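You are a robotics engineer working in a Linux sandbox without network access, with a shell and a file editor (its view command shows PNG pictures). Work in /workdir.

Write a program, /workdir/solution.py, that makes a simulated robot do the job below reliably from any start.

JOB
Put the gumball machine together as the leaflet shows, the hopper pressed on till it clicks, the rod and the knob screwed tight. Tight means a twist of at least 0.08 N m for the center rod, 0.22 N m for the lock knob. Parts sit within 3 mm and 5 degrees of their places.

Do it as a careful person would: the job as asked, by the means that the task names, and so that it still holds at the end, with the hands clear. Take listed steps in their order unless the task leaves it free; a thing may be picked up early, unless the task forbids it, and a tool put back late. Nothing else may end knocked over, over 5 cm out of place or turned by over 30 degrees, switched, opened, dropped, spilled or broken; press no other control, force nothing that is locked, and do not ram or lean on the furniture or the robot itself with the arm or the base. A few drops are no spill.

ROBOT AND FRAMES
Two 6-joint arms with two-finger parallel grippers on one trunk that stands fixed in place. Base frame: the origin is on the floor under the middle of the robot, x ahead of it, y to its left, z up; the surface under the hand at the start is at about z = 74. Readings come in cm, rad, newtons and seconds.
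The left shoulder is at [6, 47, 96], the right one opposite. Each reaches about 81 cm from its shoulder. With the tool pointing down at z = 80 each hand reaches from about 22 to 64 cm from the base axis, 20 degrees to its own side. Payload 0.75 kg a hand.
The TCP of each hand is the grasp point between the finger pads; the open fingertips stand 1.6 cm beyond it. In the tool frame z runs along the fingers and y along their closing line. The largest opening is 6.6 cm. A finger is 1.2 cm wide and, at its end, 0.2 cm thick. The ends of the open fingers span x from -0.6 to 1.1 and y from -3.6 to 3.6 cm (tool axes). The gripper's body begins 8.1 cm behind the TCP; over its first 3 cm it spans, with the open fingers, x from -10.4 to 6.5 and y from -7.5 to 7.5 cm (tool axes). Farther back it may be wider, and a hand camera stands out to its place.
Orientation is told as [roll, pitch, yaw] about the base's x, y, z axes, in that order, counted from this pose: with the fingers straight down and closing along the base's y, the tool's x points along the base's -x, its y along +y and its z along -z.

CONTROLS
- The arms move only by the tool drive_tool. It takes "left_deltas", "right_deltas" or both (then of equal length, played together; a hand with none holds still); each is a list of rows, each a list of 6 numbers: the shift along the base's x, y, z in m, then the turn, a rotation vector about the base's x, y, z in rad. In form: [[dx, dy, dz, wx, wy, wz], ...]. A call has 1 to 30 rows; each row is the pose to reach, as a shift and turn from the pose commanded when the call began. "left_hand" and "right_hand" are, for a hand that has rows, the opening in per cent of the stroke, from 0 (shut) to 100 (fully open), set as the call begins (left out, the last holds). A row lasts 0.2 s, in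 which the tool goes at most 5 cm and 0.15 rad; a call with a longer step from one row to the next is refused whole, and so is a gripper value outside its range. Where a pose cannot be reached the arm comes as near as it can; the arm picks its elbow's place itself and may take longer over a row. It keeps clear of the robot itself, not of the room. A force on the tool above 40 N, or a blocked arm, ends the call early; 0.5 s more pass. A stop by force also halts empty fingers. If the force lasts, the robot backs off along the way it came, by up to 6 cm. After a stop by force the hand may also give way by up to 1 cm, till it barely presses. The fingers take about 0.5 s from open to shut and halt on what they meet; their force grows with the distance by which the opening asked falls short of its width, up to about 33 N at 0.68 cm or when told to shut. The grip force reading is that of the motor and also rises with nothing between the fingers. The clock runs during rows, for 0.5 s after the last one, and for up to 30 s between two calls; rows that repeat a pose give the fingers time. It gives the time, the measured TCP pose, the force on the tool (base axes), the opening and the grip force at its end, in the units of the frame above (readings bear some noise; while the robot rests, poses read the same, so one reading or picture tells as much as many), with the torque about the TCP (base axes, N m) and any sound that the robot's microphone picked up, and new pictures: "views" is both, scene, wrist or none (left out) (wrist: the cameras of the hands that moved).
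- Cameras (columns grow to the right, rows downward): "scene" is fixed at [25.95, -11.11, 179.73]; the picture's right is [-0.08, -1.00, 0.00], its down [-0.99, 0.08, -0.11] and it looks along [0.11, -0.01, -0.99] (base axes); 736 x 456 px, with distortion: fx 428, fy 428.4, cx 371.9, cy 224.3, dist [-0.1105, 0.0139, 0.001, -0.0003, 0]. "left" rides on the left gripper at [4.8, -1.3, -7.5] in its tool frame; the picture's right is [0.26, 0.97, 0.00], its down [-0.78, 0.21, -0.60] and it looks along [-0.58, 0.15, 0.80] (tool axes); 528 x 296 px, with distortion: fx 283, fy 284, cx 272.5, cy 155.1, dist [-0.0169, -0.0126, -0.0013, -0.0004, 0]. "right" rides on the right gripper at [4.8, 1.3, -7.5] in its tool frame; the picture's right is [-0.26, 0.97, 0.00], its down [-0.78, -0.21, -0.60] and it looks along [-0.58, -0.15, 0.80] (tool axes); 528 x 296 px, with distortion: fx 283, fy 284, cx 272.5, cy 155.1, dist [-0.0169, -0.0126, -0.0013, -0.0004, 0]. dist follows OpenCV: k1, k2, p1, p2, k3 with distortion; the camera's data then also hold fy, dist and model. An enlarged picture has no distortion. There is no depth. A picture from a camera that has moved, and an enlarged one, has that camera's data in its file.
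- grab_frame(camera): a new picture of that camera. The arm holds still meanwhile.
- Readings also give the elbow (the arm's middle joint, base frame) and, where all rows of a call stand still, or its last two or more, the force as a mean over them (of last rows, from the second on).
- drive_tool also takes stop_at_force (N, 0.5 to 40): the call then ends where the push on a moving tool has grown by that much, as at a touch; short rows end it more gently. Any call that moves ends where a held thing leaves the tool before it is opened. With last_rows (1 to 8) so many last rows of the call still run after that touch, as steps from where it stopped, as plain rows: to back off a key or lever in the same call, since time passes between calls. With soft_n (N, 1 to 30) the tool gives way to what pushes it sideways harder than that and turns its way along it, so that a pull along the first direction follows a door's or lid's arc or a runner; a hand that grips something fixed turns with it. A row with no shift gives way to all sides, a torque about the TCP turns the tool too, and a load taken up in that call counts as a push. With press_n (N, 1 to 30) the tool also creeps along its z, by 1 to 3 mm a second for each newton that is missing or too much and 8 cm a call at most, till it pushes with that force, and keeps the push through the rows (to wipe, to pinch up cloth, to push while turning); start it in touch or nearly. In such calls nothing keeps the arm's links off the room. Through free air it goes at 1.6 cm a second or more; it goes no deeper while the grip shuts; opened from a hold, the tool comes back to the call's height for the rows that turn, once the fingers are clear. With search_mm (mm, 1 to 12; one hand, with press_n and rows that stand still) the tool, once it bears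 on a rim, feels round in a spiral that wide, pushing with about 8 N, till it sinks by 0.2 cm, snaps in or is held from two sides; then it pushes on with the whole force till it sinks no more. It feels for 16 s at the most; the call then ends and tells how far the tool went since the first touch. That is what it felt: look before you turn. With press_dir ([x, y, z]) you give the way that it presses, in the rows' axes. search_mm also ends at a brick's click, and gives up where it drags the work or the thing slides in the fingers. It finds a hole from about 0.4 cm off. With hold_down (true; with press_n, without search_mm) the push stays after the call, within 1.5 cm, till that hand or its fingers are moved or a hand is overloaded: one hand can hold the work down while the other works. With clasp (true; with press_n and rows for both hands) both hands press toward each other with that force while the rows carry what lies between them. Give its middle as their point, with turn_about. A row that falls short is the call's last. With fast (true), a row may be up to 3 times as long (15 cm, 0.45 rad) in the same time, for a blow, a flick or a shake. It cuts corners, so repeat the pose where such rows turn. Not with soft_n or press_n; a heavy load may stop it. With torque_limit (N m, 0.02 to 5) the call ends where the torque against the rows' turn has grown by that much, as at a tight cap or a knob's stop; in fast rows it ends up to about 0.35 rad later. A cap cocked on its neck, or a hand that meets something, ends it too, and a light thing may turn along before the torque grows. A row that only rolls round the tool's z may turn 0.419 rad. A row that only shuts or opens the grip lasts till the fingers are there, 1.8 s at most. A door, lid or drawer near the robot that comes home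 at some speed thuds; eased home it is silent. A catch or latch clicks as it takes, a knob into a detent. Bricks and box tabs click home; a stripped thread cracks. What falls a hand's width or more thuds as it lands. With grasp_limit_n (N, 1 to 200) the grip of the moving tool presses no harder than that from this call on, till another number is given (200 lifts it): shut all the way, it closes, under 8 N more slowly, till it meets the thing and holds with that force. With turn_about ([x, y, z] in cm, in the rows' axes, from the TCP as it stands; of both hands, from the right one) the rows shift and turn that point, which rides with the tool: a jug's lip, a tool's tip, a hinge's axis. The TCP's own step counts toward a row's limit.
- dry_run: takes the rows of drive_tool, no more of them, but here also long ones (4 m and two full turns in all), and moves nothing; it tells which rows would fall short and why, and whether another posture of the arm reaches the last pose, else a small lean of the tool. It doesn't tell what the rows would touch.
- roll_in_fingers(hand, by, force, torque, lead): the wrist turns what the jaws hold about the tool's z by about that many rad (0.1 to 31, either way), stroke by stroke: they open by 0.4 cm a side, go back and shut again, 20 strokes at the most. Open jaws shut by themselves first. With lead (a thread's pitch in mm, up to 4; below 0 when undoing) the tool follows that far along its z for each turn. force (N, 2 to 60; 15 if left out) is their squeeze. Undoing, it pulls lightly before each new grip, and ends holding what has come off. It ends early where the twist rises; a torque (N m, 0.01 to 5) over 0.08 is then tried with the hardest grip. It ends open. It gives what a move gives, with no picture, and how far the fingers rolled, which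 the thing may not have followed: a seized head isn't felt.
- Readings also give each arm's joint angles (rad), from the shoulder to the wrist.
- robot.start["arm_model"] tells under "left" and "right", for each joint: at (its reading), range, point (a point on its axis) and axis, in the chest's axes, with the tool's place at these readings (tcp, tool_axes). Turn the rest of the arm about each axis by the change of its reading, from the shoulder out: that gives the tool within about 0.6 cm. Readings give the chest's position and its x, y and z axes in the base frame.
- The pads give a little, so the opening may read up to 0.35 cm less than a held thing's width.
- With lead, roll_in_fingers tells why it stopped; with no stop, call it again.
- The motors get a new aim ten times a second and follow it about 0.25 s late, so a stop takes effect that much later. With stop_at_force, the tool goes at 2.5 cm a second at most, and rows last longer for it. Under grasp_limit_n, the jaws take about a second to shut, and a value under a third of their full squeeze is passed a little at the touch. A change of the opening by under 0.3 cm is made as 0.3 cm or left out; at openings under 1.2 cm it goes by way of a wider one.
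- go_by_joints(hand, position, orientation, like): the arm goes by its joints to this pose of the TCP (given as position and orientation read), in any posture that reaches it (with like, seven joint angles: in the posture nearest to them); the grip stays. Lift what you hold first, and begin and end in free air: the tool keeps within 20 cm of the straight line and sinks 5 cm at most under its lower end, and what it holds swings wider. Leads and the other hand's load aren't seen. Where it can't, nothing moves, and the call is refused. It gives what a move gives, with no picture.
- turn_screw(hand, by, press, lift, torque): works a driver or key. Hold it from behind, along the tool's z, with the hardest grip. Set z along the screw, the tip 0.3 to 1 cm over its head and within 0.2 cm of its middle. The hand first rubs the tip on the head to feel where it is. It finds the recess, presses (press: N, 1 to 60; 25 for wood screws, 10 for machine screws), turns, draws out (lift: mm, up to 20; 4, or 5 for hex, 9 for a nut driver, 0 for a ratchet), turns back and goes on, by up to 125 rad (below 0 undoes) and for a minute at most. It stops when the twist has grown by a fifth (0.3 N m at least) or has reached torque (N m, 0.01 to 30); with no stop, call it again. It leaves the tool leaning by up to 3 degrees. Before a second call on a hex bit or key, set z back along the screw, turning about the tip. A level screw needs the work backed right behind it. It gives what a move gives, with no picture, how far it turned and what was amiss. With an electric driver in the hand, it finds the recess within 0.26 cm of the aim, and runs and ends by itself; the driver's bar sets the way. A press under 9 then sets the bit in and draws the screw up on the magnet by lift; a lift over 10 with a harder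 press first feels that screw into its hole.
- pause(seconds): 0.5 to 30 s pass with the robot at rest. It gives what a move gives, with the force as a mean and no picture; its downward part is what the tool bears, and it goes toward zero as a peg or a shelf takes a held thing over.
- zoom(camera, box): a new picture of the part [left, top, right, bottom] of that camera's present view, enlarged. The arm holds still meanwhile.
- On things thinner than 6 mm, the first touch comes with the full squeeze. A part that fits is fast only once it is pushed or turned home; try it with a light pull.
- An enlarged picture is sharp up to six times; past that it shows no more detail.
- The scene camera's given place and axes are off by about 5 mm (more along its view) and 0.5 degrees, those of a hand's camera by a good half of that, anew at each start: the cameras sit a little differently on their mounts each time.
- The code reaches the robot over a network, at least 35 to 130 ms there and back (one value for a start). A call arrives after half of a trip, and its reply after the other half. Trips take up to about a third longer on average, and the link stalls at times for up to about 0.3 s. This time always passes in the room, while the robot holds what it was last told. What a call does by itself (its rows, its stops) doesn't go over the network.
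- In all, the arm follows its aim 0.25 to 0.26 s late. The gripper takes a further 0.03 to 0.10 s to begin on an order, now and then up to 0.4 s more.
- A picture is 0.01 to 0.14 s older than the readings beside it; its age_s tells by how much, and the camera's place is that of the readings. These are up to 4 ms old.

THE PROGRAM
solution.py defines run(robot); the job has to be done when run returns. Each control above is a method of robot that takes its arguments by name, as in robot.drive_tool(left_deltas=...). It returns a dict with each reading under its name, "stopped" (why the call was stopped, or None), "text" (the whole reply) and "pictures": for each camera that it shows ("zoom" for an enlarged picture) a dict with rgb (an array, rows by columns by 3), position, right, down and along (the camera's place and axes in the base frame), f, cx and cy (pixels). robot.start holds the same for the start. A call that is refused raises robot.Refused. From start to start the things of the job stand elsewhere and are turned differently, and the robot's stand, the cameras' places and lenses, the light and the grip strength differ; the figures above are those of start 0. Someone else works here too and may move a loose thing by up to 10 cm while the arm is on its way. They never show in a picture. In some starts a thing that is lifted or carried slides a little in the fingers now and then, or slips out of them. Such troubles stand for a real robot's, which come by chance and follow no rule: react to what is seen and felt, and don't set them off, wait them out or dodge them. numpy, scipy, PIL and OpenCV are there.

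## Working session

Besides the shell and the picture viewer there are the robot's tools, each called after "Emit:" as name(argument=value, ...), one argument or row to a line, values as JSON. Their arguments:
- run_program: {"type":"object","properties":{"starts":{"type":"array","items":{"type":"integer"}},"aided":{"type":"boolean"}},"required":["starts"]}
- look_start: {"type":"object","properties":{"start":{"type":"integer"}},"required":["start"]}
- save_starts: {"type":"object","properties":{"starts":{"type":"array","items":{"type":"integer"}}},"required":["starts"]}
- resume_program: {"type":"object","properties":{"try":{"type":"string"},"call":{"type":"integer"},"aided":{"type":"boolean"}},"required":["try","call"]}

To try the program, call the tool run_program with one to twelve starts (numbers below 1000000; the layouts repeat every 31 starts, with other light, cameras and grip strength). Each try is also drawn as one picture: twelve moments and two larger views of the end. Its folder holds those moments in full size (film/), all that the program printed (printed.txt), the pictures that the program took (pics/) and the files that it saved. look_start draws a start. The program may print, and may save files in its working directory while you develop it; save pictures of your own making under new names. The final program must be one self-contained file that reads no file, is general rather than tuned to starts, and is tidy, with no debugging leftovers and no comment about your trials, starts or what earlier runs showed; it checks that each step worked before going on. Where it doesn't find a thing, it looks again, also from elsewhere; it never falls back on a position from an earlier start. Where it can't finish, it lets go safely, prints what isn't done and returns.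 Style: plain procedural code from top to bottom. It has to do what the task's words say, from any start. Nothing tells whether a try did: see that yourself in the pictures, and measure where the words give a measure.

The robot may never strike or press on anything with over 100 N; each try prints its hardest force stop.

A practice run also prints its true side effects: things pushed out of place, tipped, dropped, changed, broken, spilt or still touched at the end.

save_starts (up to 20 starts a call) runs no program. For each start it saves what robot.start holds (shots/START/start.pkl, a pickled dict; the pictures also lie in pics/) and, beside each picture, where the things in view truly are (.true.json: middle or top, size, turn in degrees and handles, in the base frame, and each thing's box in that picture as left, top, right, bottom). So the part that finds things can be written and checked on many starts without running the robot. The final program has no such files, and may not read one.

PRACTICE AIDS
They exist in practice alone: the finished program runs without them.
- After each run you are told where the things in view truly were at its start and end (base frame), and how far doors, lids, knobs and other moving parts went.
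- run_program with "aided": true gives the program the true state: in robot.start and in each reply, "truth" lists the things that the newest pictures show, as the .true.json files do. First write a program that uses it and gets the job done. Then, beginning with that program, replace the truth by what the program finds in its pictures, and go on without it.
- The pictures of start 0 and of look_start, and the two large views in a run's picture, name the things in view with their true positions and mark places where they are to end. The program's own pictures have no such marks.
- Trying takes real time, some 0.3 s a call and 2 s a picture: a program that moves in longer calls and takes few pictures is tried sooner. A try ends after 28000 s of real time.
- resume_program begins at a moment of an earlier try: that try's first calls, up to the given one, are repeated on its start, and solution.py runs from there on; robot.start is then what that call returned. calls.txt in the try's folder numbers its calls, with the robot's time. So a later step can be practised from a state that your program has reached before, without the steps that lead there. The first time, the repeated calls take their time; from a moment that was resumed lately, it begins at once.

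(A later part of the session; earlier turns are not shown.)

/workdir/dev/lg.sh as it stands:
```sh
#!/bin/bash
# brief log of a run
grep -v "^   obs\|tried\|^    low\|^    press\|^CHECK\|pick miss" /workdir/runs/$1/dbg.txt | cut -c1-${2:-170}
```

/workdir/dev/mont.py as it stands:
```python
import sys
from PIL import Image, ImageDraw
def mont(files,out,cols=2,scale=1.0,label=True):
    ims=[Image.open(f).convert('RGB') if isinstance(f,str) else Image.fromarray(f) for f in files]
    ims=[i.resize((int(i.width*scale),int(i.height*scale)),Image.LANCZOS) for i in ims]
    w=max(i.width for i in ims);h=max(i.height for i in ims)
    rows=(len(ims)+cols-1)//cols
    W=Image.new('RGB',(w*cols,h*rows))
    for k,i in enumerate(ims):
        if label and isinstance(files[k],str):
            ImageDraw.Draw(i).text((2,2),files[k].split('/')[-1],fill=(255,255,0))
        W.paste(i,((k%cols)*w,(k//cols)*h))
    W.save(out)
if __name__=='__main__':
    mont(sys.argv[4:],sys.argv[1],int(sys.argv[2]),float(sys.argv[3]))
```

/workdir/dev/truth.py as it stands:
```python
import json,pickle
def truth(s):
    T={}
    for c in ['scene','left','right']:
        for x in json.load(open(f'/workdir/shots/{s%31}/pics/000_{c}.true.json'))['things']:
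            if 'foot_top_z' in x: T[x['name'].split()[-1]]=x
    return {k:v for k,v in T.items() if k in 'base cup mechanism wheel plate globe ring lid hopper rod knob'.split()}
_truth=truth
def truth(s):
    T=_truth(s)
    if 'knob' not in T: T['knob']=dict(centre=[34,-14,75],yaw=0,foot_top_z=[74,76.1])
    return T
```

Emit:
resume_program(
  try="048_start21",
  call=995,
  aided=true,
)

```text
start 21: the program ran to its end; ended at 2075 s after 253 calls; force stops 0; side effects: none; picture: runs/050_start21/film.png
truly, at the start (base frame, cm): machine base middle [41.5, -2.3, 78.5], turned 109.0 degrees; coin cup middle [45.5, 25.2, 75.9], turned -16.0 degrees; coin mechanism middle [31.0, 18.2, 76.2], turned -1.0 degrees; candy wheel middle [59.5, -6.3, 75.2], turned -123.0 degrees; brush plate middle [62.6, 21.5, 74.8], turned 74.0 degrees; globe middle [60.9, -30.8, 78.8], turned 169.0 degrees; sealing ring middle [33.3, -17.2, 74.6], turned 89.0 degrees; machine lid middle [42.5, -32.0, 75.5], turned -143.0 degrees; hopper middle [43.5, 13.8, 76.5], turned -79.0 degrees; center rod middle [58.3, -17.5, 79.9], turned 90.0 degrees; lock knob middle [63.7, 10.1, 75.0], turned -34.0 degrees; green plug middle [46.8, -51.3, 74.6], turned -90.0 degrees; gumball machine leaflet middle [80.7, -8.3, 87.3], turned -91.0 degrees
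truly, at the end (base frame, cm): machine base middle [41.7, -15.8, 78.5], turned 109.0 degrees; coin cup middle [41.1, -16.0, 80.1], turned -71.0 degrees; coin mechanism middle [46.6, -14.2, 80.7], turned 109.0 degrees; candy wheel middle [41.8, -15.8, 84.9], turned -135.0 degrees; brush plate middle [41.8, -16.1, 85.3], turned -15.0 degrees; globe middle [41.8, -15.8, 88.4], turned -109.0 degrees; sealing ring middle [41.9, -15.8, 93.1], turned -15.0 degrees; machine lid middle [41.8, -15.8, 94.6], turned -62.0 degrees; hopper middle [41.7, -15.8, 85.0], turned -72.0 degrees; center rod middle [41.7, -15.8, 91.8], turned 108.0 degrees; lock knob middle [41.7, -15.8, 97.2], turned 141.0 degrees; green lead middle [36.1, -56.5, 74.3]; green plug middle [46.8, -61.7, 74.6], turned -90.0 degrees; green plug middle [46.8, -51.3, 74.6], turned -90.0 degrees; blue plug middle [46.8, -68.3, 74.6], turned -90.0 degrees; green tray middle [51.6, 54.5, 75.4], turned -90.0 degrees
inspect True
latched True
done
```

```bash
cd /workdir; dev/lg.sh 050_start21 | head -60; grep -n "press" runs/049_start30/dbg.txt runs/050_start21/dbg.txt | cut -c1-160
```

```text
   inspected knob [-0.1 -0.2  0.6  1.3 -0.5 -0.1] TRUE [0. 0.] foot 22.7 yaw -270 tilt 0 w 3.79
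inspect True
   #22 drive_tool: heard: snap
latched True
T 1636.0
   inspected knob [ 0.3 -1.2 -0.   0.6  0.1  1.8] TRUE [0. 0.] foot 22.8 yaw -270 tilt 0 w 6.59
    1 0.05 [2.43, -0.94, 0.74] 2.74 ([41.7, -15.9, 97.8], 140.0)
    2 0.08 [1.22, -0.79, 0.11] 2.74 ([41.7, -15.9, 97.8], 80.0)
    3 0.04 [2.54, -0.41, -0.27] 2.74 ([41.7, -15.9, 97.8], 21.0)
    4 0.02 [1.34, -0.54, 1.18] 2.74 ([41.7, -15.9, 97.7], -39.0)
    5 0.08 [0.98, -1.13, -0.51] 2.74 ([41.7, -15.9, 97.7], -99.0)
    6 0.04 [0.12, -1.68, -1.18] 2.74 ([41.7, -15.9, 97.7], -158.0)
    7 0.04 [1.99, -0.37, 0.08] 2.74 ([41.7, -15.9, 97.7], 143.0)
    8 0.06 [0.93, -0.46, 2.02] 2.74 ([41.7, -15.9, 97.7], 83.0)
    9 0.03 [1.39, -0.04, 0.26] 2.74 ([41.7, -15.9, 97.7], 23.0)
    10 0.06 [1.7, -0.58, 1.3] 2.74 ([41.7, -15.9, 97.6], -36.0)
    11 0.05 [-0.12, -2.11, 0.11] 2.74 ([41.7, -15.9, 97.6], -95.0)
    12 0.02 [1.93, -0.32, 1.94] 2.74 ([41.7, -15.9, 97.6], -155.0)
    13 0.03 [2.69, 0.19, 2.08] 2.73 ([41.7, -15.9, 97.6], 146.0)
    14 0.04 [0.22, -1.89, 0.16] 2.74 ([41.7, -15.9, 97.6], 86.0)
    15 0.05 [0.74, -0.8, 0.01] 2.74 ([41.7, -15.9, 97.6], 26.0)
    16 0.06 [1.48, -1.31, -0.21] 2.74 ([41.7, -15.9, 97.5], -33.0)
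    17 0.05 [1.43, -0.05, 1.62] 2.73 ([41.7, -15.9, 97.5], -93.0)
    18 -0.01 [0.16, -1.34, 0.17] 2.72 ([41.7, -15.9, 97.5], -152.0)
    19 0.01 [1.74, -0.66, 0.32] 2.72 ([41.7, -15.9, 97.5], 148.0)
    20 0.06 [1.5, -0.34, 1.23] 2.72 ([41.7, -15.9, 97.5], 89.0)
    21 0.04 [1.59, -0.46, 0.34] 2.72 ([41.7, -15.9, 97.5], 30.0)
    22 0.02 [0.47, -1.63, -0.07] 2.72 ([41.7, -15.9, 97.4], -30.0)
    23 0.01 [1.58, -0.73, 1.92] 2.67 ([41.7, -15.9, 97.4], -85.0)
    24 0.05 [1.51, -0.33, 0.15] 2.67 ([41.7, -15.9, 97.4], -145.0)
    25 0.03 [1.83, -0.21, 0.16] 2.69 ([41.7, -15.9, 97.4], 156.0)
    26 0.01 [0.67, -1.58, -0.1] 2.69 ([41.7, -15.9, 97.4], 96.0)
    27 0.05 [1.52, -0.76, 0.08] 2.69 ([41.7, -15.9, 97.4], 37.0)
    28 0.08 [1.41, -1.12, 0.13] 2.67 ([41.7, -15.9, 97.3], -23.0)
    29 0.02 [2.04, 0.27, 0.64] 2.67 ([41.7, -15.9, 97.3], -83.0)
    30 0.07 [0.42, -1.74, 0.0] 2.67 ([41.7, -15.9, 97.3], -143.0)
    31 0.01 [1.63, -0.5, 0.05] 2.67 ([41.7, -15.9, 97.3], 157.0)
T 1865.7
    20 -0.03 [1.57, 0.56, 0.52] 2.67 ([41.7, -15.9, 97.3], 136.0) ([41.7, -15.9, 78.5], 110.0)
    40 0.0 [1.72, 0.39, -0.07] 2.67 ([41.7, -15.9, 97.3], 117.0) ([41.7, -15.9, 78.5], 110.0)
    60 -0.01 [0.55, -1.57, 0.14] 2.67 ([41.7, -15.9, 97.3], 97.0) ([41.7, -15.9, 78.5], 110.0)
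    20 -0.06 [0.3, -0.82, 0.71] 2.67 ([41.7, -15.9, 97.3], 76.0) ([41.7, -15.9, 78.5], 110.0)
    40 -0.02 [1.63, 0.31, -0.19] 2.67 ([41.7, -15.9, 97.3], 57.0) ([41.7, -15.9, 78.5], 110.0)
    60 0.035 [1.48, 0.61, 1.33] 2.67 ([41.7, -15.9, 97.3], 36.0) ([41.7, -15.9, 78.5], 110.0)
    20 0.02 [1.93, 0.66, -0.4] 2.67 ([41.7, -15.9, 97.3], 17.0) ([41.7, -15.9, 78.5], 110.0)
    40 -0.01 [2.25, 0.47, -0.17] 2.67 ([41.7, -15.9, 97.2], -4.0) ([41.7, -15.9, 78.5], 110.0)
    60 0.025 [0.09, -1.4, -0.27] 2.67 ([41.7, -15.9, 97.2], -23.0) ([41.7, -15.9, 78.5], 110.0)
    20 -0.02 [0.67, 0.0, -0.39] 2.67 ([41.7, -15.9, 97.2], -43.0) ([41.7, -15.9, 78.5], 110.0)
    40 -0.02 [-0.11, -1.4, -0.68] 2.67 ([41.7, -15.9, 97.2], -64.0) ([41.7, -15.9, 78.5], 110.0)
    60 0.01 [2.6, -0.14, 2.1] 2.67 ([41.7, -15.9, 97.2], -83.0) ([41.7, -15.9, 78.5], 110.0)
    20 0.02 [-0.19, -0.75, 0.5] 2.67 ([41.7, -15.9, 97.2], -104.0) ([41.7, -15.9, 78.5], 110.0)
    40 0.065 [-0.85, -1.99, 0.12] 2.67 ([41.7, -15.9, 97.2], -123.0) ([41.7, -15.9, 78.5], 110.0)
    45 0.09 [1.92, 0.66, 4.79] 2.65 ([41.7, -15.9, 97.2], -128.0) ([41.7, -15.9, 78.5], 110.0)
    50 0.115 [1.76, 0.78, 5.96] 2.65 ([41.7, -15.9, 97.2], -133.0) ([41.7, -15.9, 78.5], 110.0)
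    55 0.095 [-0.76, -1.48, 0.2] 2.65 ([41.7, -15.9, 97.2], -138.0) ([41.7, -15.9, 78.5], 110.0)
    60 0.11 [-0.35, -1.15, 2.79] 2.65 ([41.7, -15.9, 97.2], -143.0) ([41.7, -15.9, 78.5], 110.0)
    5 0.115 [-0.73, -0.76, 0.18] 2.65 ([41.7, -15.9, 97.2], -147.0) ([41.7, -15.9, 78.5], 110.0)
    10 0.115 [-1.94, -2.36, -0.35] 2.65 ([41.7, -15.9, 97.2], -152.0) ([41.7, -15.9, 78.5], 110.0)
    15 0.125 [1.4, 0.15, 7.26] 2.65 ([41.7, -15.9, 97.2], -157.0) ([41.7, -15.9, 78.5], 110.0)
    20 0.165 [1.37, 0.75, 4.75] 2.65 ([41.7, -15.9, 97.2], -162.0) ([41.7, -15.9, 78.5], 110.0)
runs/049_start30/dbg.txt:45:    press [1.7, 0.6, 9.2] ([44.1, -27.7, 85.0], -2.0)
runs/049_start30/dbg.txt:46:    press [0.8, 0.8, 12.3] ([44.1, -27.7, 85.0], -2.0)
runs/049_start30/dbg.txt:47:    press [0.7, -1.1, 15.8] ([44.1, -27.7, 85.0], -2.0)
runs/049_start30/dbg.txt:49:    press [1.8, -0.5, 20.6] ([44.1, -27.7, 85.0], -2.0)
runs/050_start21/dbg.txt:49:    press [2.6, 0.2, 8.3] ([41.8, -15.9, 85.0], -71.0)
runs/050_start21/dbg.txt:50:    press [1.1, 1.4, 13.0] ([41.8, -15.9, 85.0], -71.0)
runs/050_start21/dbg.txt:51:    press [1.7, -0.7, 16.1] ([41.8, -15.9, 85.0], -71.0)
runs/050_start21/dbg.txt:52:    press [1.6, -0.2, 19.2] ([41.8, -15.9, 85.0], -71.0)
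runs/050_start21/dbg.txt:53:    press [2.2, 0.6, 22.2] ([41.8, -15.9, 85.0], -71.0)
runs/050_start21/dbg.txt:55:    press [0.3, -2.4, 28.1] ([41.8, -15.9, 85.0], -71.0)
```

```bash
cd /workdir; grep -n "slipped\|left the tool\|doesn't show\|isn't where\|lost" runs/04[4-8]_start*/dbg.txt | cut -c1-260
```

```text
runs/044_start20/dbg.txt:87:cup: the cup isn't where it was; trying again
runs/044_start20/dbg.txt:102:   lost ['cup']
runs/044_start5/dbg.txt:109:cup: the cup isn't where it was; trying again
runs/044_start5/dbg.txt:124:   lost ['cup']
runs/045_start0/dbg.txt:881:rod: the knob isn't where it was; trying again
runs/045_start0/dbg.txt:2947:knob: the knob isn't where it was; trying again
runs/045_start0/dbg.txt:3000:Stopped: the knob isn't where it was. Not done: knob.
runs/045_start1/dbg.txt:2004:   #925 drive_tool: stopped in row 8 (right hand): the held thing left the tool; the commanded pose is now the measured one
runs/045_start1/dbg.txt:2005:lid: the lid slipped out of the fingers; trying again
runs/045_start4/dbg.txt:1100:lid: the base isn't where it was; trying again
runs/045_start5/dbg.txt:242:mechanism: the mechanism isn't where it was; trying again
runs/045_start5/dbg.txt:256:   lost ['mechanism']
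runs/045_start5/dbg.txt:696:   #568 drive_tool: stopped in row 5 (right hand): the held thing left the tool; the commanded pose is now the measured one
runs/045_start5/dbg.txt:697:plate: the plate slipped out of the fingers; trying again
runs/045_start5/dbg.txt:708:   lost ['plate']
runs/045_start8/dbg.txt:1168:globe: the globe slipped out of the fingers; trying again
runs/045_start8/dbg.txt:1171:   #758 drive_tool: stopped in row 1 (right hand): the held thing left the tool; the commanded pose is now the measured one
runs/045_start8/dbg.txt:1375:lid: the base isn't where it was; trying again
runs/045_start8/dbg.txt:2597:knob: the base isn't where it was; trying again
runs/045_start8/dbg.txt:2645:knob: the base isn't where it was; trying again
runs/045_start8/dbg.txt:2693:knob: the base isn't where it was; trying again
runs/048_start0/dbg.txt:783:rod: the knob isn't where it was; trying again
runs/048_start0/dbg.txt:796:rod: the knob isn't where it was; trying again
runs/048_start0/dbg.txt:809:rod: the knob isn't where it was; trying again
runs/048_start0/dbg.txt:822:rod: the knob isn't where it was; trying again
runs/048_start0/dbg.txt:2170:knob: the knob isn't where it was; trying again
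runs/048_start0/dbg.txt:2223:knob: the knob isn't where it was; trying again
runs/048_start0/dbg.txt:2276:Stopped: the knob isn't where it was. Not done: knob.
runs/048_start11/dbg.txt:356:hopper: the hopper isn't where it was; trying again
runs/048_start11/dbg.txt:369:   lost ['hopper']
runs/048_start13/dbg.txt:649:rod: the rod slipped out of the fingers; trying again
runs/048_start21/dbg.txt:185:   #180 drive_tool: stopped in row 5 (left hand): the held thing left the tool; the commanded pose is now the measured one
runs/048_start21/dbg.txt:186:mechanism: the mechanism slipped out of the fingers; trying again
runs/048_start21/dbg.txt:200:   lost ['mechanism']
runs/048_start30/dbg.txt:46:cup: the mechanism isn't where it was; trying again
runs/048_start30/dbg.txt:61:   lost ['mechanism']
runs/048_start30/dbg.txt:1909:knob: the knob isn't where it was; trying again
runs/048_start30/dbg.txt:1962:Stopped: the knob isn't where it was. Not done: knob.
runs/048_start4/dbg.txt:968:globe: the globe isn't where it was; trying again
runs/048_start4/dbg.txt:978:   lost ['globe']
runs/048_start7/dbg.txt:188:   #181 drive_tool: stopped in row 4 (right hand): the held thing left the tool; the commanded pose is now the measured one
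runs/048_start7/dbg.txt:189:mechanism: the mechanism slipped out of the fingers; trying again
runs/048_start7/dbg.txt:203:   lost ['mechanism']
```

```bash
cd /workdir; tail -22 runs/050_start21/dbg.txt | cut -c1-170; cat dev/cl.py dev/sh.py dev/py; cat dev/ps.sh; sed -n 1,80p dev/plansim.py
```

```text
   obs198 #217 left globe n18 m0.77 s1 [-0.1  2.1  1.3 -0.   0.  -0. ]
   obs199 #217 left rod none
   obs200 #217 left plate none
   obs201 #217 left wheel none
   obs202 #217 left hopper none
   obs203 #217 left mechanism none
   obs204 #217 left cup none
   obs205 #217 left base none
T 2028.0
CHECKPOINT knob_run2 1217
    20 0.045 [0.2, -1.25, 0.03] 2.72 ([41.7, -15.8, 97.2], 159.0) ([41.7, -15.8, 78.5], 109.0)
    40 0.115 [1.85, 0.25, -0.16] 2.73 ([41.7, -15.8, 97.2], 159.0) ([41.7, -15.8, 78.5], 109.0)
    45 0.14 [0.49, -1.07, -0.06] 2.7 ([41.7, -15.8, 97.2], 159.0) ([41.7, -15.8, 78.5], 109.0)
    50 0.09 [1.26, -0.59, 2.34] 2.67 ([41.7, -15.8, 97.2], 159.0) ([41.7, -15.8, 78.5], 109.0)
    55 0.09 [1.88, -0.47, 3.77] 2.65 ([41.7, -15.8, 97.2], 159.0) ([41.7, -15.8, 78.5], 109.0)
    60 0.27 [2.04, -0.57, 4.22] 2.65 ([41.7, -15.8, 97.2], 158.0) ([41.7, -15.8, 78.5], 109.0)
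    5 0.275 [1.75, 0.55, 5.02] 2.65 ([41.7, -15.8, 97.2], 155.0) ([41.7, -15.8, 78.5], 109.0)
    10 0.315 [1.76, 1.02, 5.14] 2.65 ([41.7, -15.8, 97.2], 150.0) ([41.7, -15.8, 78.5], 109.0)
    15 0.32 [1.83, 0.77, 4.99] 2.65 ([41.7, -15.8, 97.2], 145.0) ([41.7, -15.8, 78.5], 109.0)
    20 0.355 [1.78, 0.76, 4.64] 2.65 ([41.7, -15.8, 97.2], 141.0) ([41.7, -15.8, 78.5], 109.0)
done
cpu 9 calls 253
import pickle,sys,numpy as np
np.set_printoptions(precision=2,suppress=True,linewidth=200)
L=pickle.load(open('/workdir/runs/%s/log.pkl'%sys.argv[1],'rb'))['log']
a,b=int(sys.argv[2]),int(sys.argv[3])
for i in range(a-1,min(b,len(L))):
    n,kw,r=L[i]
    if n in('zoom','grab_frame'): print(i+1,n,kw.get('camera')); continue
    h='left' if 'left_deltas' in kw or kw.get('hand')=='left' else 'right'
    rows=kw.get(h+'_deltas')
    print(i+1,n[:5],h,len(rows) if rows else '',np.array(rows[-1])*[100,100,100,1,1,1] if rows else '',{k:v for k,v in kw.items() if 'deltas' not in k and k not in('position','orientation')} or '',r.get(h+'_position'),np.array(r.get(h+'_joint angles')),np.array(r.get(h+'_ft_force')).round(0),r.get('heard') or '',r['stopped'] or '')
    if len(sys.argv)>4: print(r['text'])
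from load import *
a=sys.argv; show(a[1],eval(a[2]),**eval('dict(%s)'%(a[3] if len(a)>3 else '')))
#!/bin/bash
PYTHONPATH=$PYTHONPATH:/workdir/dev exec python3 "$@"
#!/bin/bash
cd /workdir; export OMP_NUM_THREADS=1 OPENBLAS_NUM_THREADS=1
dev/py dev/plansim.py "range($1,$2,2)" > /tmp/o0 2>&1 & dev/py dev/plansim.py "range($1+1,$2,2)" > /tmp/o1 2>&1; wait; cat /tmp/o0 /tmp/o1 | sort -n
from load import *
import load,builtins
REL={'hopper':(-24,6,10,45,67),'lid':(-27,-13,-26,-3,70),'cup':(-29,5,-8,43,68),'mechanism':(-29,4,8,42,67),'ring':(-30,-4,-15,36,70),'knob':(-30,9,-5,33,69),'plate':(-28,10,8,43,70),'wheel':(-31,8,-6,42,73),'base':(-22,0,1,22,64),'globe':(-11,6,-23,-11,63)}
import os; SEED=int(os.environ.get("SEED",0))
def layout(s):
    w=world_of(s%31)
    if s<31: return w
    rg=np.random.default_rng(s); rod=placed(w,'rod')[:3,3]
    for n in REL: del w['local'][n]
    for n in ['base','globe','hopper','lid','ring','wheel','plate','cup','mechanism','knob']:
        for k in range(2000):
            a,b,c,d,f=REL[n]; T=pose([rod[0]+rg.uniform(a,b),rod[1]+rg.uniform(c,d),74],yaw=rg.uniform(0,6.3)); F=footprint(n,T)
            if min(from_shoulder(T[:3,3],h) for h in HANDS)<f and F[:,0].min()>max(rod[0]-35,21) and F[:,0].max()<rod[0]+11.5 and min(sideways_gap(t,F).min() for t in obstacles(w))>2: break
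        set_frame(w,n,'table',pose(-74*UP)@T,np.zeros(6))
    return w
def sim(s,verbose=False):
    w=layout(s); log=[]; rod=placed(w,'rod')[:3,3]
    mark_out(w,~((GRID[...,1]<rod[1]-32)&(GRID[...,0]<rod[0]-9))&~((GRID[...,1]<rod[1]-28)&(GRID[...,0]>rod[0]-5)))
    load.print=builtins.print if verbose else lambda *a:None
    def pick_(w,name,hand,grip):
        view_pose(w,hand,name,yaw_of(placed(w,name)@grip@pose(rot=DOWN)))
        w['held'][hand]=name; w['g']=(hand[0],round(np.degrees(tilt_of(grip@pose(rot=DOWN)))))
    def put_(w,hand,place):
        n=w['held'].pop(hand); set_frame(w,n,'table',pose(-74*UP)@place,np.zeros(6)); log.append('%s>%s%d'%(n[:2],*w['g']))
    def slide_(w,hand,grip,shift):
        w['local']['base']=pose(shift)@w['local']['base']; log.append('S%s%.0f/%d'%(hand[0],length(shift),np.degrees(tilt_of(grip@pose(rot=DOWN)))))
    load.pick=pick_; load.put_down=put_; load.slide_base=slide_; load.review=lambda w:None
    rg=np.random.default_rng(s+SEED); last={}
    def jitter():
        c=rg.normal(size=2)*.3
        for n in BODIES:
            if w['parent'][n]=='table':
                d=np.r_[c+rg.normal(size=2)*.12,0]; w['local'][n]=pose(d-last.get(n,0))@w['local'][n]; last[n]=d
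    try:
        for name in SEATS:
            jitter()
            prepare(w,name); fetch(w,name); w['held'].clear()
            if w['g'][1]: log.append('%s~%d'%(name[:2],w['g'][1]))
            S=seat_pose(w,name); host=SEATS[name][0]
            w['read']['right']=pose(S[:3,3]+5*UP,DOWN); yy=[yaw_of(watch_pose(w,S[:3,3]+UP*SEATS[name][3],y)@pose(rot=DOWN)) for y in (FROM_SIDE,FROM_FRONT)]
            if name in ('cup','knob'): log.append('(%d)'%np.degrees(yy[1]-yy[0]))
            set_frame(w,name,host,inverse(placed(w,host))@S,np.zeros(6))
    except Trouble as t: log.append('TROUBLE %s: %s'%(name,t))
    return log,w
if __name__=='__main__':
    for s in eval(sys.argv[1]):
        t=time.time(); log,w=sim(s,len(sys.argv)>2); builtins.print(s,' '.join(log),placed(w,'base')[:2,3].round(),'%ds'%(time.time()-t),flush=True)
```

```bash
cd /workdir; dev/lg.sh 050_start21 | sed -n 60,100p; sed -n 765,830p runs/048_start0/dbg.txt | cut -c1-150 | grep -v "scene"
```

```text
    20 0.165 [1.37, 0.75, 4.75] 2.65 ([41.7, -15.9, 97.2], -162.0) ([41.7, -15.9, 78.5], 110.0)
    25 0.185 [1.64, 0.52, 7.42] 2.65 ([41.7, -15.9, 97.2], -167.0) ([41.7, -15.9, 78.5], 109.0)
    30 0.195 [1.39, 0.06, 7.46] 2.65 ([41.7, -15.9, 97.2], -171.0) ([41.7, -15.9, 78.5], 109.0)
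    5 0.205 [1.29, 0.81, 7.19] 2.65 ([41.7, -15.9, 97.2], -175.0) ([41.7, -15.9, 78.5], 109.0)
    10 0.235 [1.21, 0.37, 5.69] 2.65 ([41.7, -15.9, 97.2], 180.0) ([41.7, -15.9, 78.5], 109.0)
    15 0.24 [2.83, 1.36, 9.5] 2.65 ([41.7, -15.9, 97.2], 175.0) ([41.7, -15.9, 78.5], 109.0)
    20 0.245 [0.8, 0.47, 4.65] 2.65 ([41.7, -15.9, 97.2], 170.0) ([41.7, -15.9, 78.5], 109.0)
    25 0.235 [0.62, 0.15, 1.17] 2.65 ([41.7, -15.9, 97.2], 165.0) ([41.7, -15.9, 78.5], 109.0)
    30 0.28 [2.32, 0.53, 5.64] 2.65 ([41.7, -15.9, 97.2], 161.0) ([41.7, -15.9, 78.5], 109.0)
    5 0.15 [1.61, 0.83, 3.29] 3.09 ([41.7, -15.9, 97.2], 161.0) ([41.7, -15.9, 78.5], 109.0)
    10 0.11 [0.65, -0.65, 3.26] 3.09 ([41.7, -15.9, 97.2], 161.0) ([41.7, -15.9, 78.5], 109.0)
    15 0.11 [1.88, 0.52, 5.8] 3.08 ([41.7, -15.9, 97.2], 161.0) ([41.7, -15.9, 78.5], 109.0)
    20 0.35 [-1.93, -3.41, 3.35] 3.07 ([41.7, -15.9, 97.2], 161.0) ([41.7, -15.9, 78.5], 109.0)
   #187 drive_tool: heard: pop
knob: the hopper has come loose; trying again
T 1972.8
   inspected knob [-0.7 -1.4 -6.   0.4 -0.2  1.6] TRUE [0.1 0. ] foot 22.1 yaw 50 tilt 0 w 6.57
   #209 drive_tool: heard: snap
T 2028.0
    20 0.045 [0.2, -1.25, 0.03] 2.72 ([41.7, -15.8, 97.2], 159.0) ([41.7, -15.8, 78.5], 109.0)
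    40 0.115 [1.85, 0.25, -0.16] 2.73 ([41.7, -15.8, 97.2], 159.0) ([41.7, -15.8, 78.5], 109.0)
    45 0.14 [0.49, -1.07, -0.06] 2.7 ([41.7, -15.8, 97.2], 159.0) ([41.7, -15.8, 78.5], 109.0)
    50 0.09 [1.26, -0.59, 2.34] 2.67 ([41.7, -15.8, 97.2], 159.0) ([41.7, -15.8, 78.5], 109.0)
    55 0.09 [1.88, -0.47, 3.77] 2.65 ([41.7, -15.8, 97.2], 159.0) ([41.7, -15.8, 78.5], 109.0)
    60 0.27 [2.04, -0.57, 4.22] 2.65 ([41.7, -15.8, 97.2], 158.0) ([41.7, -15.8, 78.5], 109.0)
    5 0.275 [1.75, 0.55, 5.02] 2.65 ([41.7, -15.8, 97.2], 155.0) ([41.7, -15.8, 78.5], 109.0)
    10 0.315 [1.76, 1.02, 5.14] 2.65 ([41.7, -15.8, 97.2], 150.0) ([41.7, -15.8, 78.5], 109.0)
    15 0.32 [1.83, 0.77, 4.99] 2.65 ([41.7, -15.8, 97.2], 145.0) ([41.7, -15.8, 78.5], 109.0)
    20 0.355 [1.78, 0.76, 4.64] 2.65 ([41.7, -15.8, 97.2], 141.0) ([41.7, -15.8, 78.5], 109.0)
done
cpu 9 calls 253
   obs593 #545 left wheel n34 m0.57 s1 [ 0.1 -0.4 -0.4 -0.  -0.  -0. ]
   obs594 #545 left hopper n272 m0.66 s0 [-0.1 -0.3 -0.2 -0.  -0.  -0. ]
   obs595 #545 left mechanism none
   obs596 #545 left cup none
   obs597 #545 left base n90 m0.62 s1 [-0.1 -0.3 -0.3  0.   0.1 -0. ]
   inspected plate [ 0.3 -0.7  0.7  0.1 -0.4  2.2] TRUE [ 0.2 -0.4] foot 10.5 yaw 0 tilt 0 w 4.3
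T 818.4
CHECKPOINT rod 545
   relay knob 8.8 right [33.5   6.75] 36
   obs604 #556 right knob n86 m0.60 s1 [ 2.9  0.5  0.2  0.  -0.  -0.2]
   obs605 #557 right knob n197 m0.48 s1 [-0.2 -0.   0.2 -0.  -0.   1.7]
   obs606 #559 right knob n222 m0.21 s1 [-1.3  0.2  0.6  0.   0.   0.3]
rod: the knob isn't where it was; trying again
T 842.1
CHECKPOINT rod2 559
   relay knob 9.0 right [33.5   6.75] 36
   obs613 #567 right knob n97 m0.57 s0 [-0.1  0.3  0.1  0.   0.   0.5]
   obs614 #568 right knob n204 m0.45 s1 [-0.2 -0.   0.2  0.  -0.   0.8]
   obs615 #570 right knob n216 m0.24 s1 [-1.8 -0.1  0.8  0.  -0.   0.4]
rod: the knob isn't where it was; trying again
T 858.2
CHECKPOINT rod3 570
   relay knob 9.0 right [33.5   6.75] 36
   obs622 #578 right knob n90 m0.60 s0 [0.3 0.2 0.2 0.  0.  0.3]
   obs623 #579 right knob n206 m0.44 s1 [-0.4 -0.   0.4  0.  -0.   0.3]
   obs624 #581 right knob n194 m0.22 s2 [-2.4 -0.2  1.4  0.  -0.   0.5]
rod: the knob isn't where it was; trying again
T 874.8
CHECKPOINT rod4 581
   relay knob 9.1 right [33.5   6.75] 36
   obs631 #589 right knob n98 m0.62 s0 [-0.7 -0.2  0.4  0.   0.   0.3]
   obs632 #590 right knob n206 m0.47 s1 [-0.7 -0.1  0.6  0.  -0.   0.3]
   obs633 #592 right knob n221 m0.23 s2 [-2.3 -0.2  0.9  0.  -0.   0.5]
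rod: the knob isn't where it was; trying again
T 891.4
CHECKPOINT rod5 592
```

```bash
cd /workdir; sed -n 178,240p runs/048_start7/dbg.txt | cut -c1-200; cat dev/load.py
```

```text
   obs130 #167 right mechanism n383 m0.62 s1 [-0.2  0.8  1.5  0.   0.1 -0. ]
   obs131 #169 right mechanism n338 m0.69 s2 [0.5 0.4 1.  0.1 0.  0.1]
   obs132 #173 right mechanism n316 m0.62 s2 [-0.4  0.   0.9  0.1  0.1  0. ]
   pick miss [-0.  -0.1 -0.8 -0.2 -0.1 -0. ]
   width mechanism 2.3
   obs133 #180 right mechanism n278 m0.66 s0 [ 0.1  0.6  0.5  0.7 -0.2  0. ]
   obs134 #180 right mechanism n333 m0.61 s0 [ 0.1  0.6  0.7  2.4  1.1 -0.2]
   obs135 #180 right mechanism n278 m0.66 s0 [ 0.1  0.6  0.5  0.7 -0.2  0. ]
T 282.1
CHECKPOINT mechanism_held 180
   #181 drive_tool: stopped in row 4 (right hand): the held thing left the tool; the commanded pose is now the measured one
mechanism: the mechanism slipped out of the fingers; trying again
T 285.2
CHECKPOINT mechanism2 182
   obs136 #186 scene base n190 m0.59 s2 [-2.4 -2.5  5.5 -0.   0.  -0. ]
   obs137 #186 scene lid n66 m0.80 s2 [-0.3  1.1  2.7 -0.   0.  -0.2]
   obs138 #186 scene hopper n155 m0.73 s0 [-1.3 -0.8  2.6 -0.   0.   0.1]
   obs139 #186 scene ring n97 m0.67 s0 [ 0.7  3.6 -8.1 -0.   0.   0.1]
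   obs140 #186 scene plate n65 m0.57 s0 [-1.  -0.7  1.5  0.  -0.  -0. ]
   obs141 #186 scene knob none
   obs142 #187 scene knob n77 m0.59 s0 [-1.  -1.2  5.  -0.  -0.  -0.6]
   obs143 #187 scene globe n500 m0.57 s7 [  6.3   3.6 -24.    0.    0.   -0. ]
   obs144 #187 scene wheel n117 m0.79 s3 [ 1.9  0.3  0.9  0.  -0.   5.6]
   obs145 #187 scene mechanism n74 m0.23 s1 [ 0.3  2.1 -4.2  0.   0.  -0.1]
   obs146 #188 scene mechanism n343 m0.12 s1 [ 0.9 -0.7 -0.  -0.  -0.1  0. ]
   lost ['mechanism']
   tried mechanism [ 51.5 -19.   74. ] [0.26 0.18 0.23 0.22 0.19 0.25 0.26 0.17 0.25 0.17 0.17 0.22]
   tried mechanism [ 56.25 -60.    74.  ] [0.23 0.19 0.21 0.26 0.21 0.31 0.3  0.29 0.2  0.36 0.26 0.16]
   tried mechanism [ 68.5 -60.   74. ] [0.29 0.23 0.17 0.22 0.22 0.18 0.34 0.33 0.14 0.22 0.19 0.17]
   tried mechanism [ 22.75 -36.    74.  ] [0.14 0.14 0.2  0.2  0.13 0.13 0.14 0.13 0.2  0.23 0.14 0.12]
   tried mechanism [77.5  4.  74. ] [0.21 0.21 0.24 0.29 0.24 0.25 0.21 0.22 0.22 0.23 0.2  0.19]
   obs147 #194 scene mechanism n380 m0.36 s0 [-1.2 -0.1  4.3 -0.  -0.  -0. ]
   fetch mechanism 0.5 0
   obs148 #196 right mechanism n412 m0.29 s13 [12.6  4.2 -2.1 -0.  -0.3 -1.6]
   obs149 #197 right mechanism n429 m0.24 s1 [ 0.3  1.1 -1.8  0.  -0.1 -0. ]
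   #198 drive_tool: stopped in row 6 (right hand): the force on the tool passed its limit at 41 N (the readings are from after the stop); the commanded pose is now the measured one
mechanism: the right hand was stopped on its way; trying again
T 305.6
CHECKPOINT mechanism3 199
   obs150 #203 scene base n190 m0.61 s2 [-2.  -2.5  4.4 -0.   0.   0.1]
   obs151 #203 scene lid n63 m0.79 s1 [-0.6  1.   3.8 -0.   0.  -0. ]
   obs152 #203 scene hopper n156 m0.72 s0 [-1.1 -0.5  2.  -0.   0.   0.1]
   obs153 #203 scene ring n98 m0.69 s1 [  0.9   4.6 -10.   -0.    0.    0.1]
   obs154 #203 scene plate n68 m0.56 s0 [-1.6 -1.7  3.3  0.  -0.  -0. ]
   obs155 #203 scene knob none
   obs156 #204 scene knob n79 m0.59 s0 [-1.2 -1.4  5.9 -0.  -0.  -0.5]
   obs157 #204 scene globe n500 m0.57 s7 [  6.5   3.6 -24.4   0.    0.   -0.1]
   obs158 #204 scene wheel n114 m0.78 s3 [  7.2   6.2 -15.9  -0.   -0.    4.4]
   obs159 #204 scene mechanism n87 m0.47 s11 [ -2.1  -0.8 -14.5   0.    0.   -0.1]
   fetch mechanism 0.5 0
   obs160 #206 right mechanism n378 m0.31 s1 [ 1.2  0.8 -0.5 -0.   0.   1.2]
   obs161 #207 right mechanism n384 m0.29 s0 [ 0.1  0.2 -0.4 -0.   0.  -0. ]
   #208 drive_tool: stopped in row 6 (right hand): the force on the tool passed its limit at 42 N (the readings are from after the stop); the commanded pose is now the measured one
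mechanism: the right hand was stopped on its way; trying again
T 320.9
CHECKPOINT mechanism4 209
   obs162 #213 scene base n196 m0.60 s1 [-1.5 -2.   3.6 -0.  -0.   0.1]
   obs163 #213 scene lid n65 m0.80 s1 [-0.4  1.1  2.9 -0.   0.  -0.1]
   obs164 #213 scene hopper n156 m0.72 s0 [-1.6 -0.9  3.4 -0.   0.   0.1]
   obs165 #213 scene ring n95 m0.68 s0 [ 0.8  3.9 -8.8 -0.   0.   0. ]
   obs166 #213 scene plate n69 m0.55 s0 [-1.5 -1.4  2.7  0.  -0.  -0. ]
   obs167 #213 scene knob none
   obs168 #214 scene knob n80 m0.59 s0 [-0.9 -1.1  4.8 -0.  -0.  -0.5]
import glob,sys,pickle,json,time
sys.path.insert(0,'/workdir/dev')
for f in sorted(glob.glob('/workdir/src/*.py')): exec(compile(open(f).read(),f,'exec'),globals())
from mont import mont
from truth import truth
np.set_printoptions(precision=2,suppress=True,linewidth=200)
def draw(view,shape,place,others,im=None,col=(0,255,0)):
    im=view['rgb'].copy() if im is None else im
    S=edge_samples(view,shape,place,others)
    for u,v in pixels(view,S['points']): im[int(round(v)),int(round(u))]=col
    return im
def drawall(world,view,names):
    view['pose']=placed(world,eye_of(view['camera'])); im=view['rgb'].copy()
    for n in names:
        sh=finger_mesh(opening(world,n),True) if n in HANDS else MESHES[n]; T=placed(world,n)
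        draw(view,sh,T,in_the_way(world,view,n,sh,T),im)
    return im
class _R: pass
def world_of(s):
    r=_R(); r.start=pickle.load(open(f'/workdir/shots/{s}/start.pkl','rb')); w=new_world(r); tr=truth(s)
    for n,x in tr.items(): set_frame(w,n,'table',pose([x['centre'][0],x['centre'][1],x['foot_top_z'][0]-74],yaw=np.radians(x['yaw']-90*(n=='rod'))),[.3,.3,0,0,0,.03])
    x=tr['rod']; set_frame(w,'stand','table',pose([x['centre'][0],x['centre'][1],0]),[.3,.3,0,0,0,.03]); w['back']=x['centre'][0]+11
    return w
def run_dir(r): return glob.glob(f'/workdir/runs/{r}*')[0]
def load_run(r): return pickle.load(open(run_dir(r)+'/log.pkl','rb'))
def obs_view(o):
    v=o['view']; P=v['pose']
    return make_view(dict(rgb=v['rgb'] if 'rgb' in v else cv2.imdecode(v['jpg'],1),f=v['f'],cx=v['centre'][0],cy=v['centre'][1],position=P[:3,3],right=P[:3,0],down=P[:3,1],along=P[:3,2]),v['camera'])
def obs_things(o):
    n=o['name']; sh=finger_mesh(o['width'][n],False) if n in HANDS else MESHES[n]
    oth=[] if n in HANDS else [(MESHES[k],T) for k,T in o['frames'].items() if k in MESHES and k!=n]+[(finger_mesh(o['width'][h],True),o['frames'][h]) for h in HANDS]
    T=o['before']; A=T if o['fit'] is None else twist(o['fit']['step'],apply(T,sh['middle']))@T
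    return sh,T,A,oth
def show(r,idx,cols=3,scale=1,gamma=.8,raw=False,prior=False):
    O=load_run(r)['obs'] if isinstance(r,str) else r; ims=[]
    for i in idx:
        o=O[i]; v=obs_view(o); sh,T,A,oth=obs_things(o); im=(255*(v['rgb']/255)**gamma).astype(np.uint8)
        if prior: draw(v,sh,T,oth,im,(255,0,255))
        if not raw: draw(v,sh,A,oth,im)
        cv2.putText(im,'%d %s %s %s'%(i,v['camera'],o['name'],'' if o['fit'] is None else '%.2f'%o['fit']['merit']),(2,12),0,.45,(255,255,0))
        ims.append(cv2.resize(im,(528,int(im.shape[0]*528/im.shape[1])),interpolation=cv2.INTER_AREA) if im.shape[1]>528 else im)
    mont(ims,'/tmp/a.png',cols,scale)
```

```bash
cd /workdir; dev/py dev/cl.py 050_start21 130 190 | cut -c1-230 | sed 's/drive right//'
```

```text
130  5 [-0.   -0.   -0.01  0.    0.02 -0.35]  [41.67, -15.61, 98.29] [ 0.71  0.41  0.    1.26  0.03  1.46 -0.41] [ 2.  1. -0.]  
131  5 [ 0.   -0.   -0.01  0.    0.02 -0.35]  [41.76, -15.64, 98.29] [ 0.71  0.41  0.    1.26  0.03  1.46 -0.06] [-0. -1.  0.]  
132  5 [-0.    0.   -0.01  0.    0.02 -0.35]  [41.82, -15.7, 98.28] [0.71 0.41 0.   1.26 0.02 1.46 0.28] [2. 0. 4.]  
133  7 [ 0.   -0.    0.   -0.01 -0.05  1.05] {'fast': True, 'right_hand': 60.90909090909092} [41.75, -15.64, 98.27] [ 0.71  0.41  0.    1.26  0.03  1.46 -0.75] [-1. -1. -0.]  
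134  5 [0. 0. 0. 0. 0. 0.] {'grasp_limit_n': 14, 'right_hand': 0.0} [41.64, -15.59, 98.3] [ 0.71  0.41  0.    1.26  0.03  1.46 -0.75] [-1. -1. -0.]  
135  5 [-0.   -0.   -0.01  0.    0.02 -0.35]  [41.68, -15.62, 98.3] [ 0.71  0.41  0.    1.26  0.03  1.46 -0.41] [-1. -1.  1.]  
136  5 [-0.    0.   -0.01  0.    0.02 -0.35]  [41.73, -15.65, 98.29] [ 0.71  0.41  0.    1.26  0.03  1.46 -0.07] [-2. -1.  1.]  
137 pause right   {'seconds': 0.5} [41.73, -15.65, 98.29] [ 0.71  0.41  0.    1.26  0.03  1.46 -0.07] [-1. -2.  1.]  
138  3 [-0.01 -0.01 -0.15  0.    0.   -0.09] {'grasp_limit_n': 200, 'right_hand': 0.0} [41.75, -15.66, 98.28] [0.71 0.41 0.   1.26 0.02 1.46 0.02] [2. 1. 5.]  
139 pause right   {'seconds': 0.5} [41.75, -15.66, 98.28] [0.71 0.41 0.   1.26 0.02 1.46 0.02] [ 2. -1.  5.]  
140  3 [ 0.01  0.01 -0.01  0.    0.   -0.09] {'grasp_limit_n': 200, 'right_hand': 0.0} [41.77, -15.68, 98.28] [0.71 0.41 0.   1.26 0.02 1.46 0.1 ] [3. 1. 6.]  
141 pause right   {'seconds': 0.5} [41.77, -15.68, 98.28] [0.71 0.41 0.   1.26 0.02 1.45 0.1 ] [2. 1. 7.]  
142  3 [ 0.01  0.01 -0.    0.    0.   -0.09] {'grasp_limit_n': 200, 'right_hand': 0.0} [41.76, -15.69, 98.28] [0.71 0.41 0.   1.26 0.03 1.46 0.19] [-0. -2. -0.]  
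143 pause right   {'seconds': 0.5} [41.77, -15.7, 98.28] [0.71 0.41 0.   1.26 0.03 1.46 0.19] [-1. -0.  0.]  
144  3 [-0.   -0.   -0.15  0.    0.   -0.09] {'grasp_limit_n': 200, 'right_hand': 0.0} [41.78, -15.7, 98.28] [0.71 0.41 0.   1.26 0.02 1.45 0.28] [-1. -2.  3.]  
145 pause right   {'seconds': 0.5} [41.78, -15.7, 98.28] [0.71 0.41 0.   1.26 0.03 1.45 0.28] [ 0. -2.  3.]  
146  7 [ 0.    0.    0.   -0.01 -0.05  1.05] {'fast': True, 'right_hand': 60.90909090909092} [41.73, -15.63, 98.11] [ 0.71  0.41  0.    1.27  0.03  1.45 -0.75] [ 0. -0. -0.]  
147  5 [0. 0. 0. 0. 0. 0.] {'grasp_limit_n': 7, 'right_hand': 0.0} [41.63, -15.56, 98.07] [ 0.71  0.41  0.    1.27  0.03  1.45 -0.76] [0. 1. 3.]  
148  3 [ 0.    0.    0.04  0.   -0.    0.  ] {'grasp_limit_n': 14, 'right_hand': 0.0} [41.63, -15.56, 98.07] [ 0.71  0.41  0.    1.27  0.03  1.45 -0.76] [-2. -2. -0.]  
149  3 [-0.01 -0.   -0.14  0.    0.   -0.09] {'grasp_limit_n': 200, 'right_hand': 0.0} [41.64, -15.57, 98.07] [ 0.71  0.41  0.    1.27  0.03  1.45 -0.68] [-1. -1.  0.]  
150 pause right   {'seconds': 0.5} [41.63, -15.57, 98.07] [ 0.71  0.41  0.    1.27  0.03  1.45 -0.68] [ 0. -1.  1.]  
151  3 [-0.   -0.   -0.15  0.    0.   -0.09] {'grasp_limit_n': 200, 'right_hand': 0.0} [41.66, -15.57, 98.06] [ 0.71  0.41  0.    1.27  0.03  1.45 -0.59] [-2. -2.  0.]  
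152 pause right   {'seconds': 0.5} [41.66, -15.57, 98.06] [ 0.71  0.41  0.    1.27  0.03  1.45 -0.59] [-1. -2. -1.]  
153  3 [-0.02 -0.02 -0.16  0.    0.   -0.09] {'grasp_limit_n': 200, 'right_hand': 0.0} [41.68, -15.58, 98.06] [ 0.71  0.41  0.    1.27  0.02  1.45 -0.51] [1. 0. 8.]  
154 pause right   {'seconds': 0.5} [41.68, -15.58, 98.06] [ 0.71  0.41  0.    1.27  0.02  1.45 -0.51] [ 1. -0.  7.]  
155  3 [ 0.    0.    0.01  0.    0.   -0.09] {'grasp_limit_n': 200, 'right_hand': 0.0} [41.7, -15.58, 98.07] [ 0.71  0.41  0.    1.27  0.02  1.45 -0.42] [2. 1. 5.]  
156 pause right   {'seconds': 0.5} [41.7, -15.58, 98.07] [ 0.71  0.41  0.    1.27  0.02  1.44 -0.42] [1. 1. 5.]  
157  3 [ 0.    0.   -0.01  0.    0.   -0.09] {'grasp_limit_n': 200, 'right_hand': 0.0} [41.72, -15.58, 98.07] [ 0.71  0.41  0.    1.27  0.02  1.44 -0.34] [2. 0. 8.]  
158 pause right   {'seconds': 0.5} [41.72, -15.58, 98.07] [ 0.71  0.41  0.    1.27  0.02  1.44 -0.34] [1. 1. 7.]  
159  3 [ 0.01  0.    0.01  0.    0.   -0.09] {'grasp_limit_n': 200, 'right_hand': 0.0} [41.74, -15.59, 98.06] [ 0.71  0.41  0.    1.27  0.02  1.44 -0.26] [ 1. -0.  9.]  
160 pause right   {'seconds': 0.5} [41.74, -15.59, 98.06] [ 0.71  0.41  0.    1.27  0.02  1.44 -0.26] [2. 0. 8.]  
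161  6 [ 0.   -0.   -0.   -0.01 -0.03  0.52] {'fast': True, 'right_hand': 60.90909090909092} [41.69, -15.59, 97.95] [ 0.71  0.41  0.    1.28  0.03  1.44 -0.75] [ 0. -0.  0.]  
162  5 [0. 0. 0. 0. 0. 0.] {'grasp_limit_n': 7, 'right_hand': 0.0} [41.64, -15.54, 97.95] [ 0.71  0.41  0.    1.28  0.03  1.44 -0.75] [-3. -2. -0.]  
163  3 [-0.02 -0.02  0.    0.   -0.    0.  ] {'grasp_limit_n': 14, 'right_hand': 0.0} [41.64, -15.54, 97.95] [ 0.71  0.41  0.    1.28  0.03  1.44 -0.75] [-3. -2. -0.]  
164  3 [-0.03 -0.02 -0.15  0.    0.   -0.09] {'grasp_limit_n': 200, 'right_hand': 0.0} [41.66, -15.55, 97.95] [ 0.71  0.41  0.    1.28  0.03  1.44 -0.68] [1. 1. 7.]  
165 pause right   {'seconds': 0.5} [41.66, -15.55, 97.95] [ 0.71  0.41  0.    1.28  0.03  1.44 -0.68] [0. 0. 6.]  
166  3 [ 0.    0.    0.    0.    0.   -0.09] {'grasp_limit_n': 200, 'right_hand': 0.0} [41.67, -15.56, 97.95] [ 0.71  0.41  0.    1.28  0.02  1.44 -0.6 ] [ 2. -0.  7.]  
167 pause right   {'seconds': 0.5} [41.67, -15.56, 97.95] [ 0.71  0.41  0.    1.28  0.02  1.44 -0.6 ] [1. 0. 6.]  
168  3 [ 0.    0.   -0.    0.    0.   -0.09] {'grasp_limit_n': 200, 'right_hand': 0.0} [41.7, -15.57, 97.95] [ 0.71  0.4   0.    1.28  0.02  1.44 -0.52] [ 4.  1. 10.]  
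169 pause right   {'seconds': 0.5} [41.7, -15.57, 97.95] [ 0.71  0.4   0.    1.28  0.03  1.44 -0.52] [ 2.  1. 10.]  
170  3 [ 0.02  0.02  0.07  0.    0.   -0.09] {'grasp_limit_n': 200, 'right_hand': 0.0} [41.71, -15.58, 97.95] [ 0.71  0.4   0.    1.28  0.02  1.43 -0.44] [-0.  0.  4.]  
171 pause right   {'seconds': 0.5} [41.71, -15.58, 97.95] [ 0.71  0.4   0.    1.28  0.02  1.43 -0.43] [-1. -1.  4.]  
172  3 [-0.   -0.   -0.01  0.    0.   -0.09] {'grasp_limit_n': 200, 'right_hand': 0.0} [41.72, -15.6, 97.95] [ 0.71  0.4   0.    1.28  0.02  1.43 -0.34] [ 0. -1.  1.]  
173 pause right   {'seconds': 0.5} [41.72, -15.6, 97.95] [ 0.71  0.4   0.    1.28  0.02  1.43 -0.34] [-0. -0.  1.]  
174  3 [-0.   -0.   -0.12  0.    0.   -0.09] {'grasp_limit_n': 200, 'right_hand': 0.0} [41.74, -15.6, 97.95] [ 0.71  0.4   0.    1.28  0.02  1.43 -0.26] [2. 2. 6.]  
175 pause right   {'seconds': 0.5} [41.74, -15.61, 97.95] [ 0.71  0.4   0.    1.28  0.02  1.43 -0.26] [2. 1. 6.]  
176  6 [ 0.    0.    0.   -0.01 -0.03  0.52] {'fast': True, 'right_hand': 60.90909090909092} [41.64, -15.63, 97.67] [ 0.71  0.4   0.    1.29  0.03  1.43 -0.75] [ 0. -1.  0.]  
177  5 [0. 0. 0. 0. 0. 0.] {'grasp_limit_n': 7, 'right_hand': 0.0} [41.68, -15.66, 97.66] [ 0.71  0.4   0.    1.29  0.03  1.43 -0.75] [ 1. -0.  0.]  
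178  3 [ 0.  0.  0.  0. -0. -0.] {'grasp_limit_n': 14, 'right_hand': 0.0} [41.68, -15.66, 97.66] [ 0.71  0.4   0.    1.29  0.03  1.43 -0.75] [0. 1. 1.]  
179  3 [-0.   -0.   -0.12  0.    0.   -0.09] {'grasp_limit_n': 200, 'right_hand': 0.0} [41.69, -15.62, 97.66] [ 0.71  0.4   0.    1.29  0.02  1.42 -0.68] [2. 1. 4.]  
180 pause right   {'seconds': 0.5} [41.69, -15.61, 97.66] [ 0.71  0.4   0.    1.29  0.02  1.42 -0.68] [1. 1. 3.]  
181  3 [ 0.01  0.01 -0.05  0.    0.   -0.09] {'grasp_limit_n': 200, 'right_hand': 0.0} [41.72, -15.57, 97.67] [ 0.71  0.4   0.    1.29  0.03  1.42 -0.6 ] [ 0. -1.  3.]  
182 pause right   {'seconds': 0.5} [41.72, -15.57, 97.67] [ 0.71  0.4   0.    1.29  0.03  1.42 -0.59] [1. 0. 4.]  
183  3 [ 0.    0.   -0.05  0.    0.   -0.09] {'grasp_limit_n': 200, 'right_hand': 0.0} [41.71, -15.61, 97.66] [ 0.71  0.4   0.    1.29  0.02  1.42 -0.51] [2. 1. 5.]  
184 pause right   {'seconds': 0.5} [41.71, -15.61, 97.66] [ 0.71  0.4   0.    1.29  0.02  1.42 -0.51] [1. 0. 5.]  
185  3 [ 0.01  0.01 -0.    0.    0.   -0.09] {'grasp_limit_n': 200, 'right_hand': 0.0} [41.7, -15.68, 97.64] [ 0.71  0.4   0.    1.29  0.02  1.42 -0.44] [-2. -3.  3.]  
186 pause right   {'seconds': 0.5} [41.7, -15.68, 97.64] [ 0.71  0.4   0.    1.29  0.02  1.42 -0.44] [-2. -3.  3.]  
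187  3 [-0.01 -0.04 -0.05  0.    0.   -0.09] {'grasp_limit_n': 200, 'right_hand': 0.0} [41.71, -15.71, 97.62] [ 0.71  0.4   0.    1.29  0.02  1.42 -0.36] [-2. -3.  7.] pop 
188 drive left 22 [-12.62  54.27   4.46   0.45   0.53   2.03]  [29.29, 58.53, 105.73] [-0.43 -0.31  0.    1.9  -0.04  1.58 -0.08] [-3. -2. -2.]  
189 go_by left   {'hand': 'left'} [29.3, 58.54, 105.74] [-0.43 -0.31  0.    1.9  -0.04  1.58 -0.08] [-3. -1. -2.]  
190  4 [0. 0. 0. 0. 0. 0.] {'right_hand': 58.63636363636364} [41.7, -15.67, 97.59] [ 0.71  0.4   0.    1.29  0.03  1.42 -0.33] [ 1. -0.  0.]  
```

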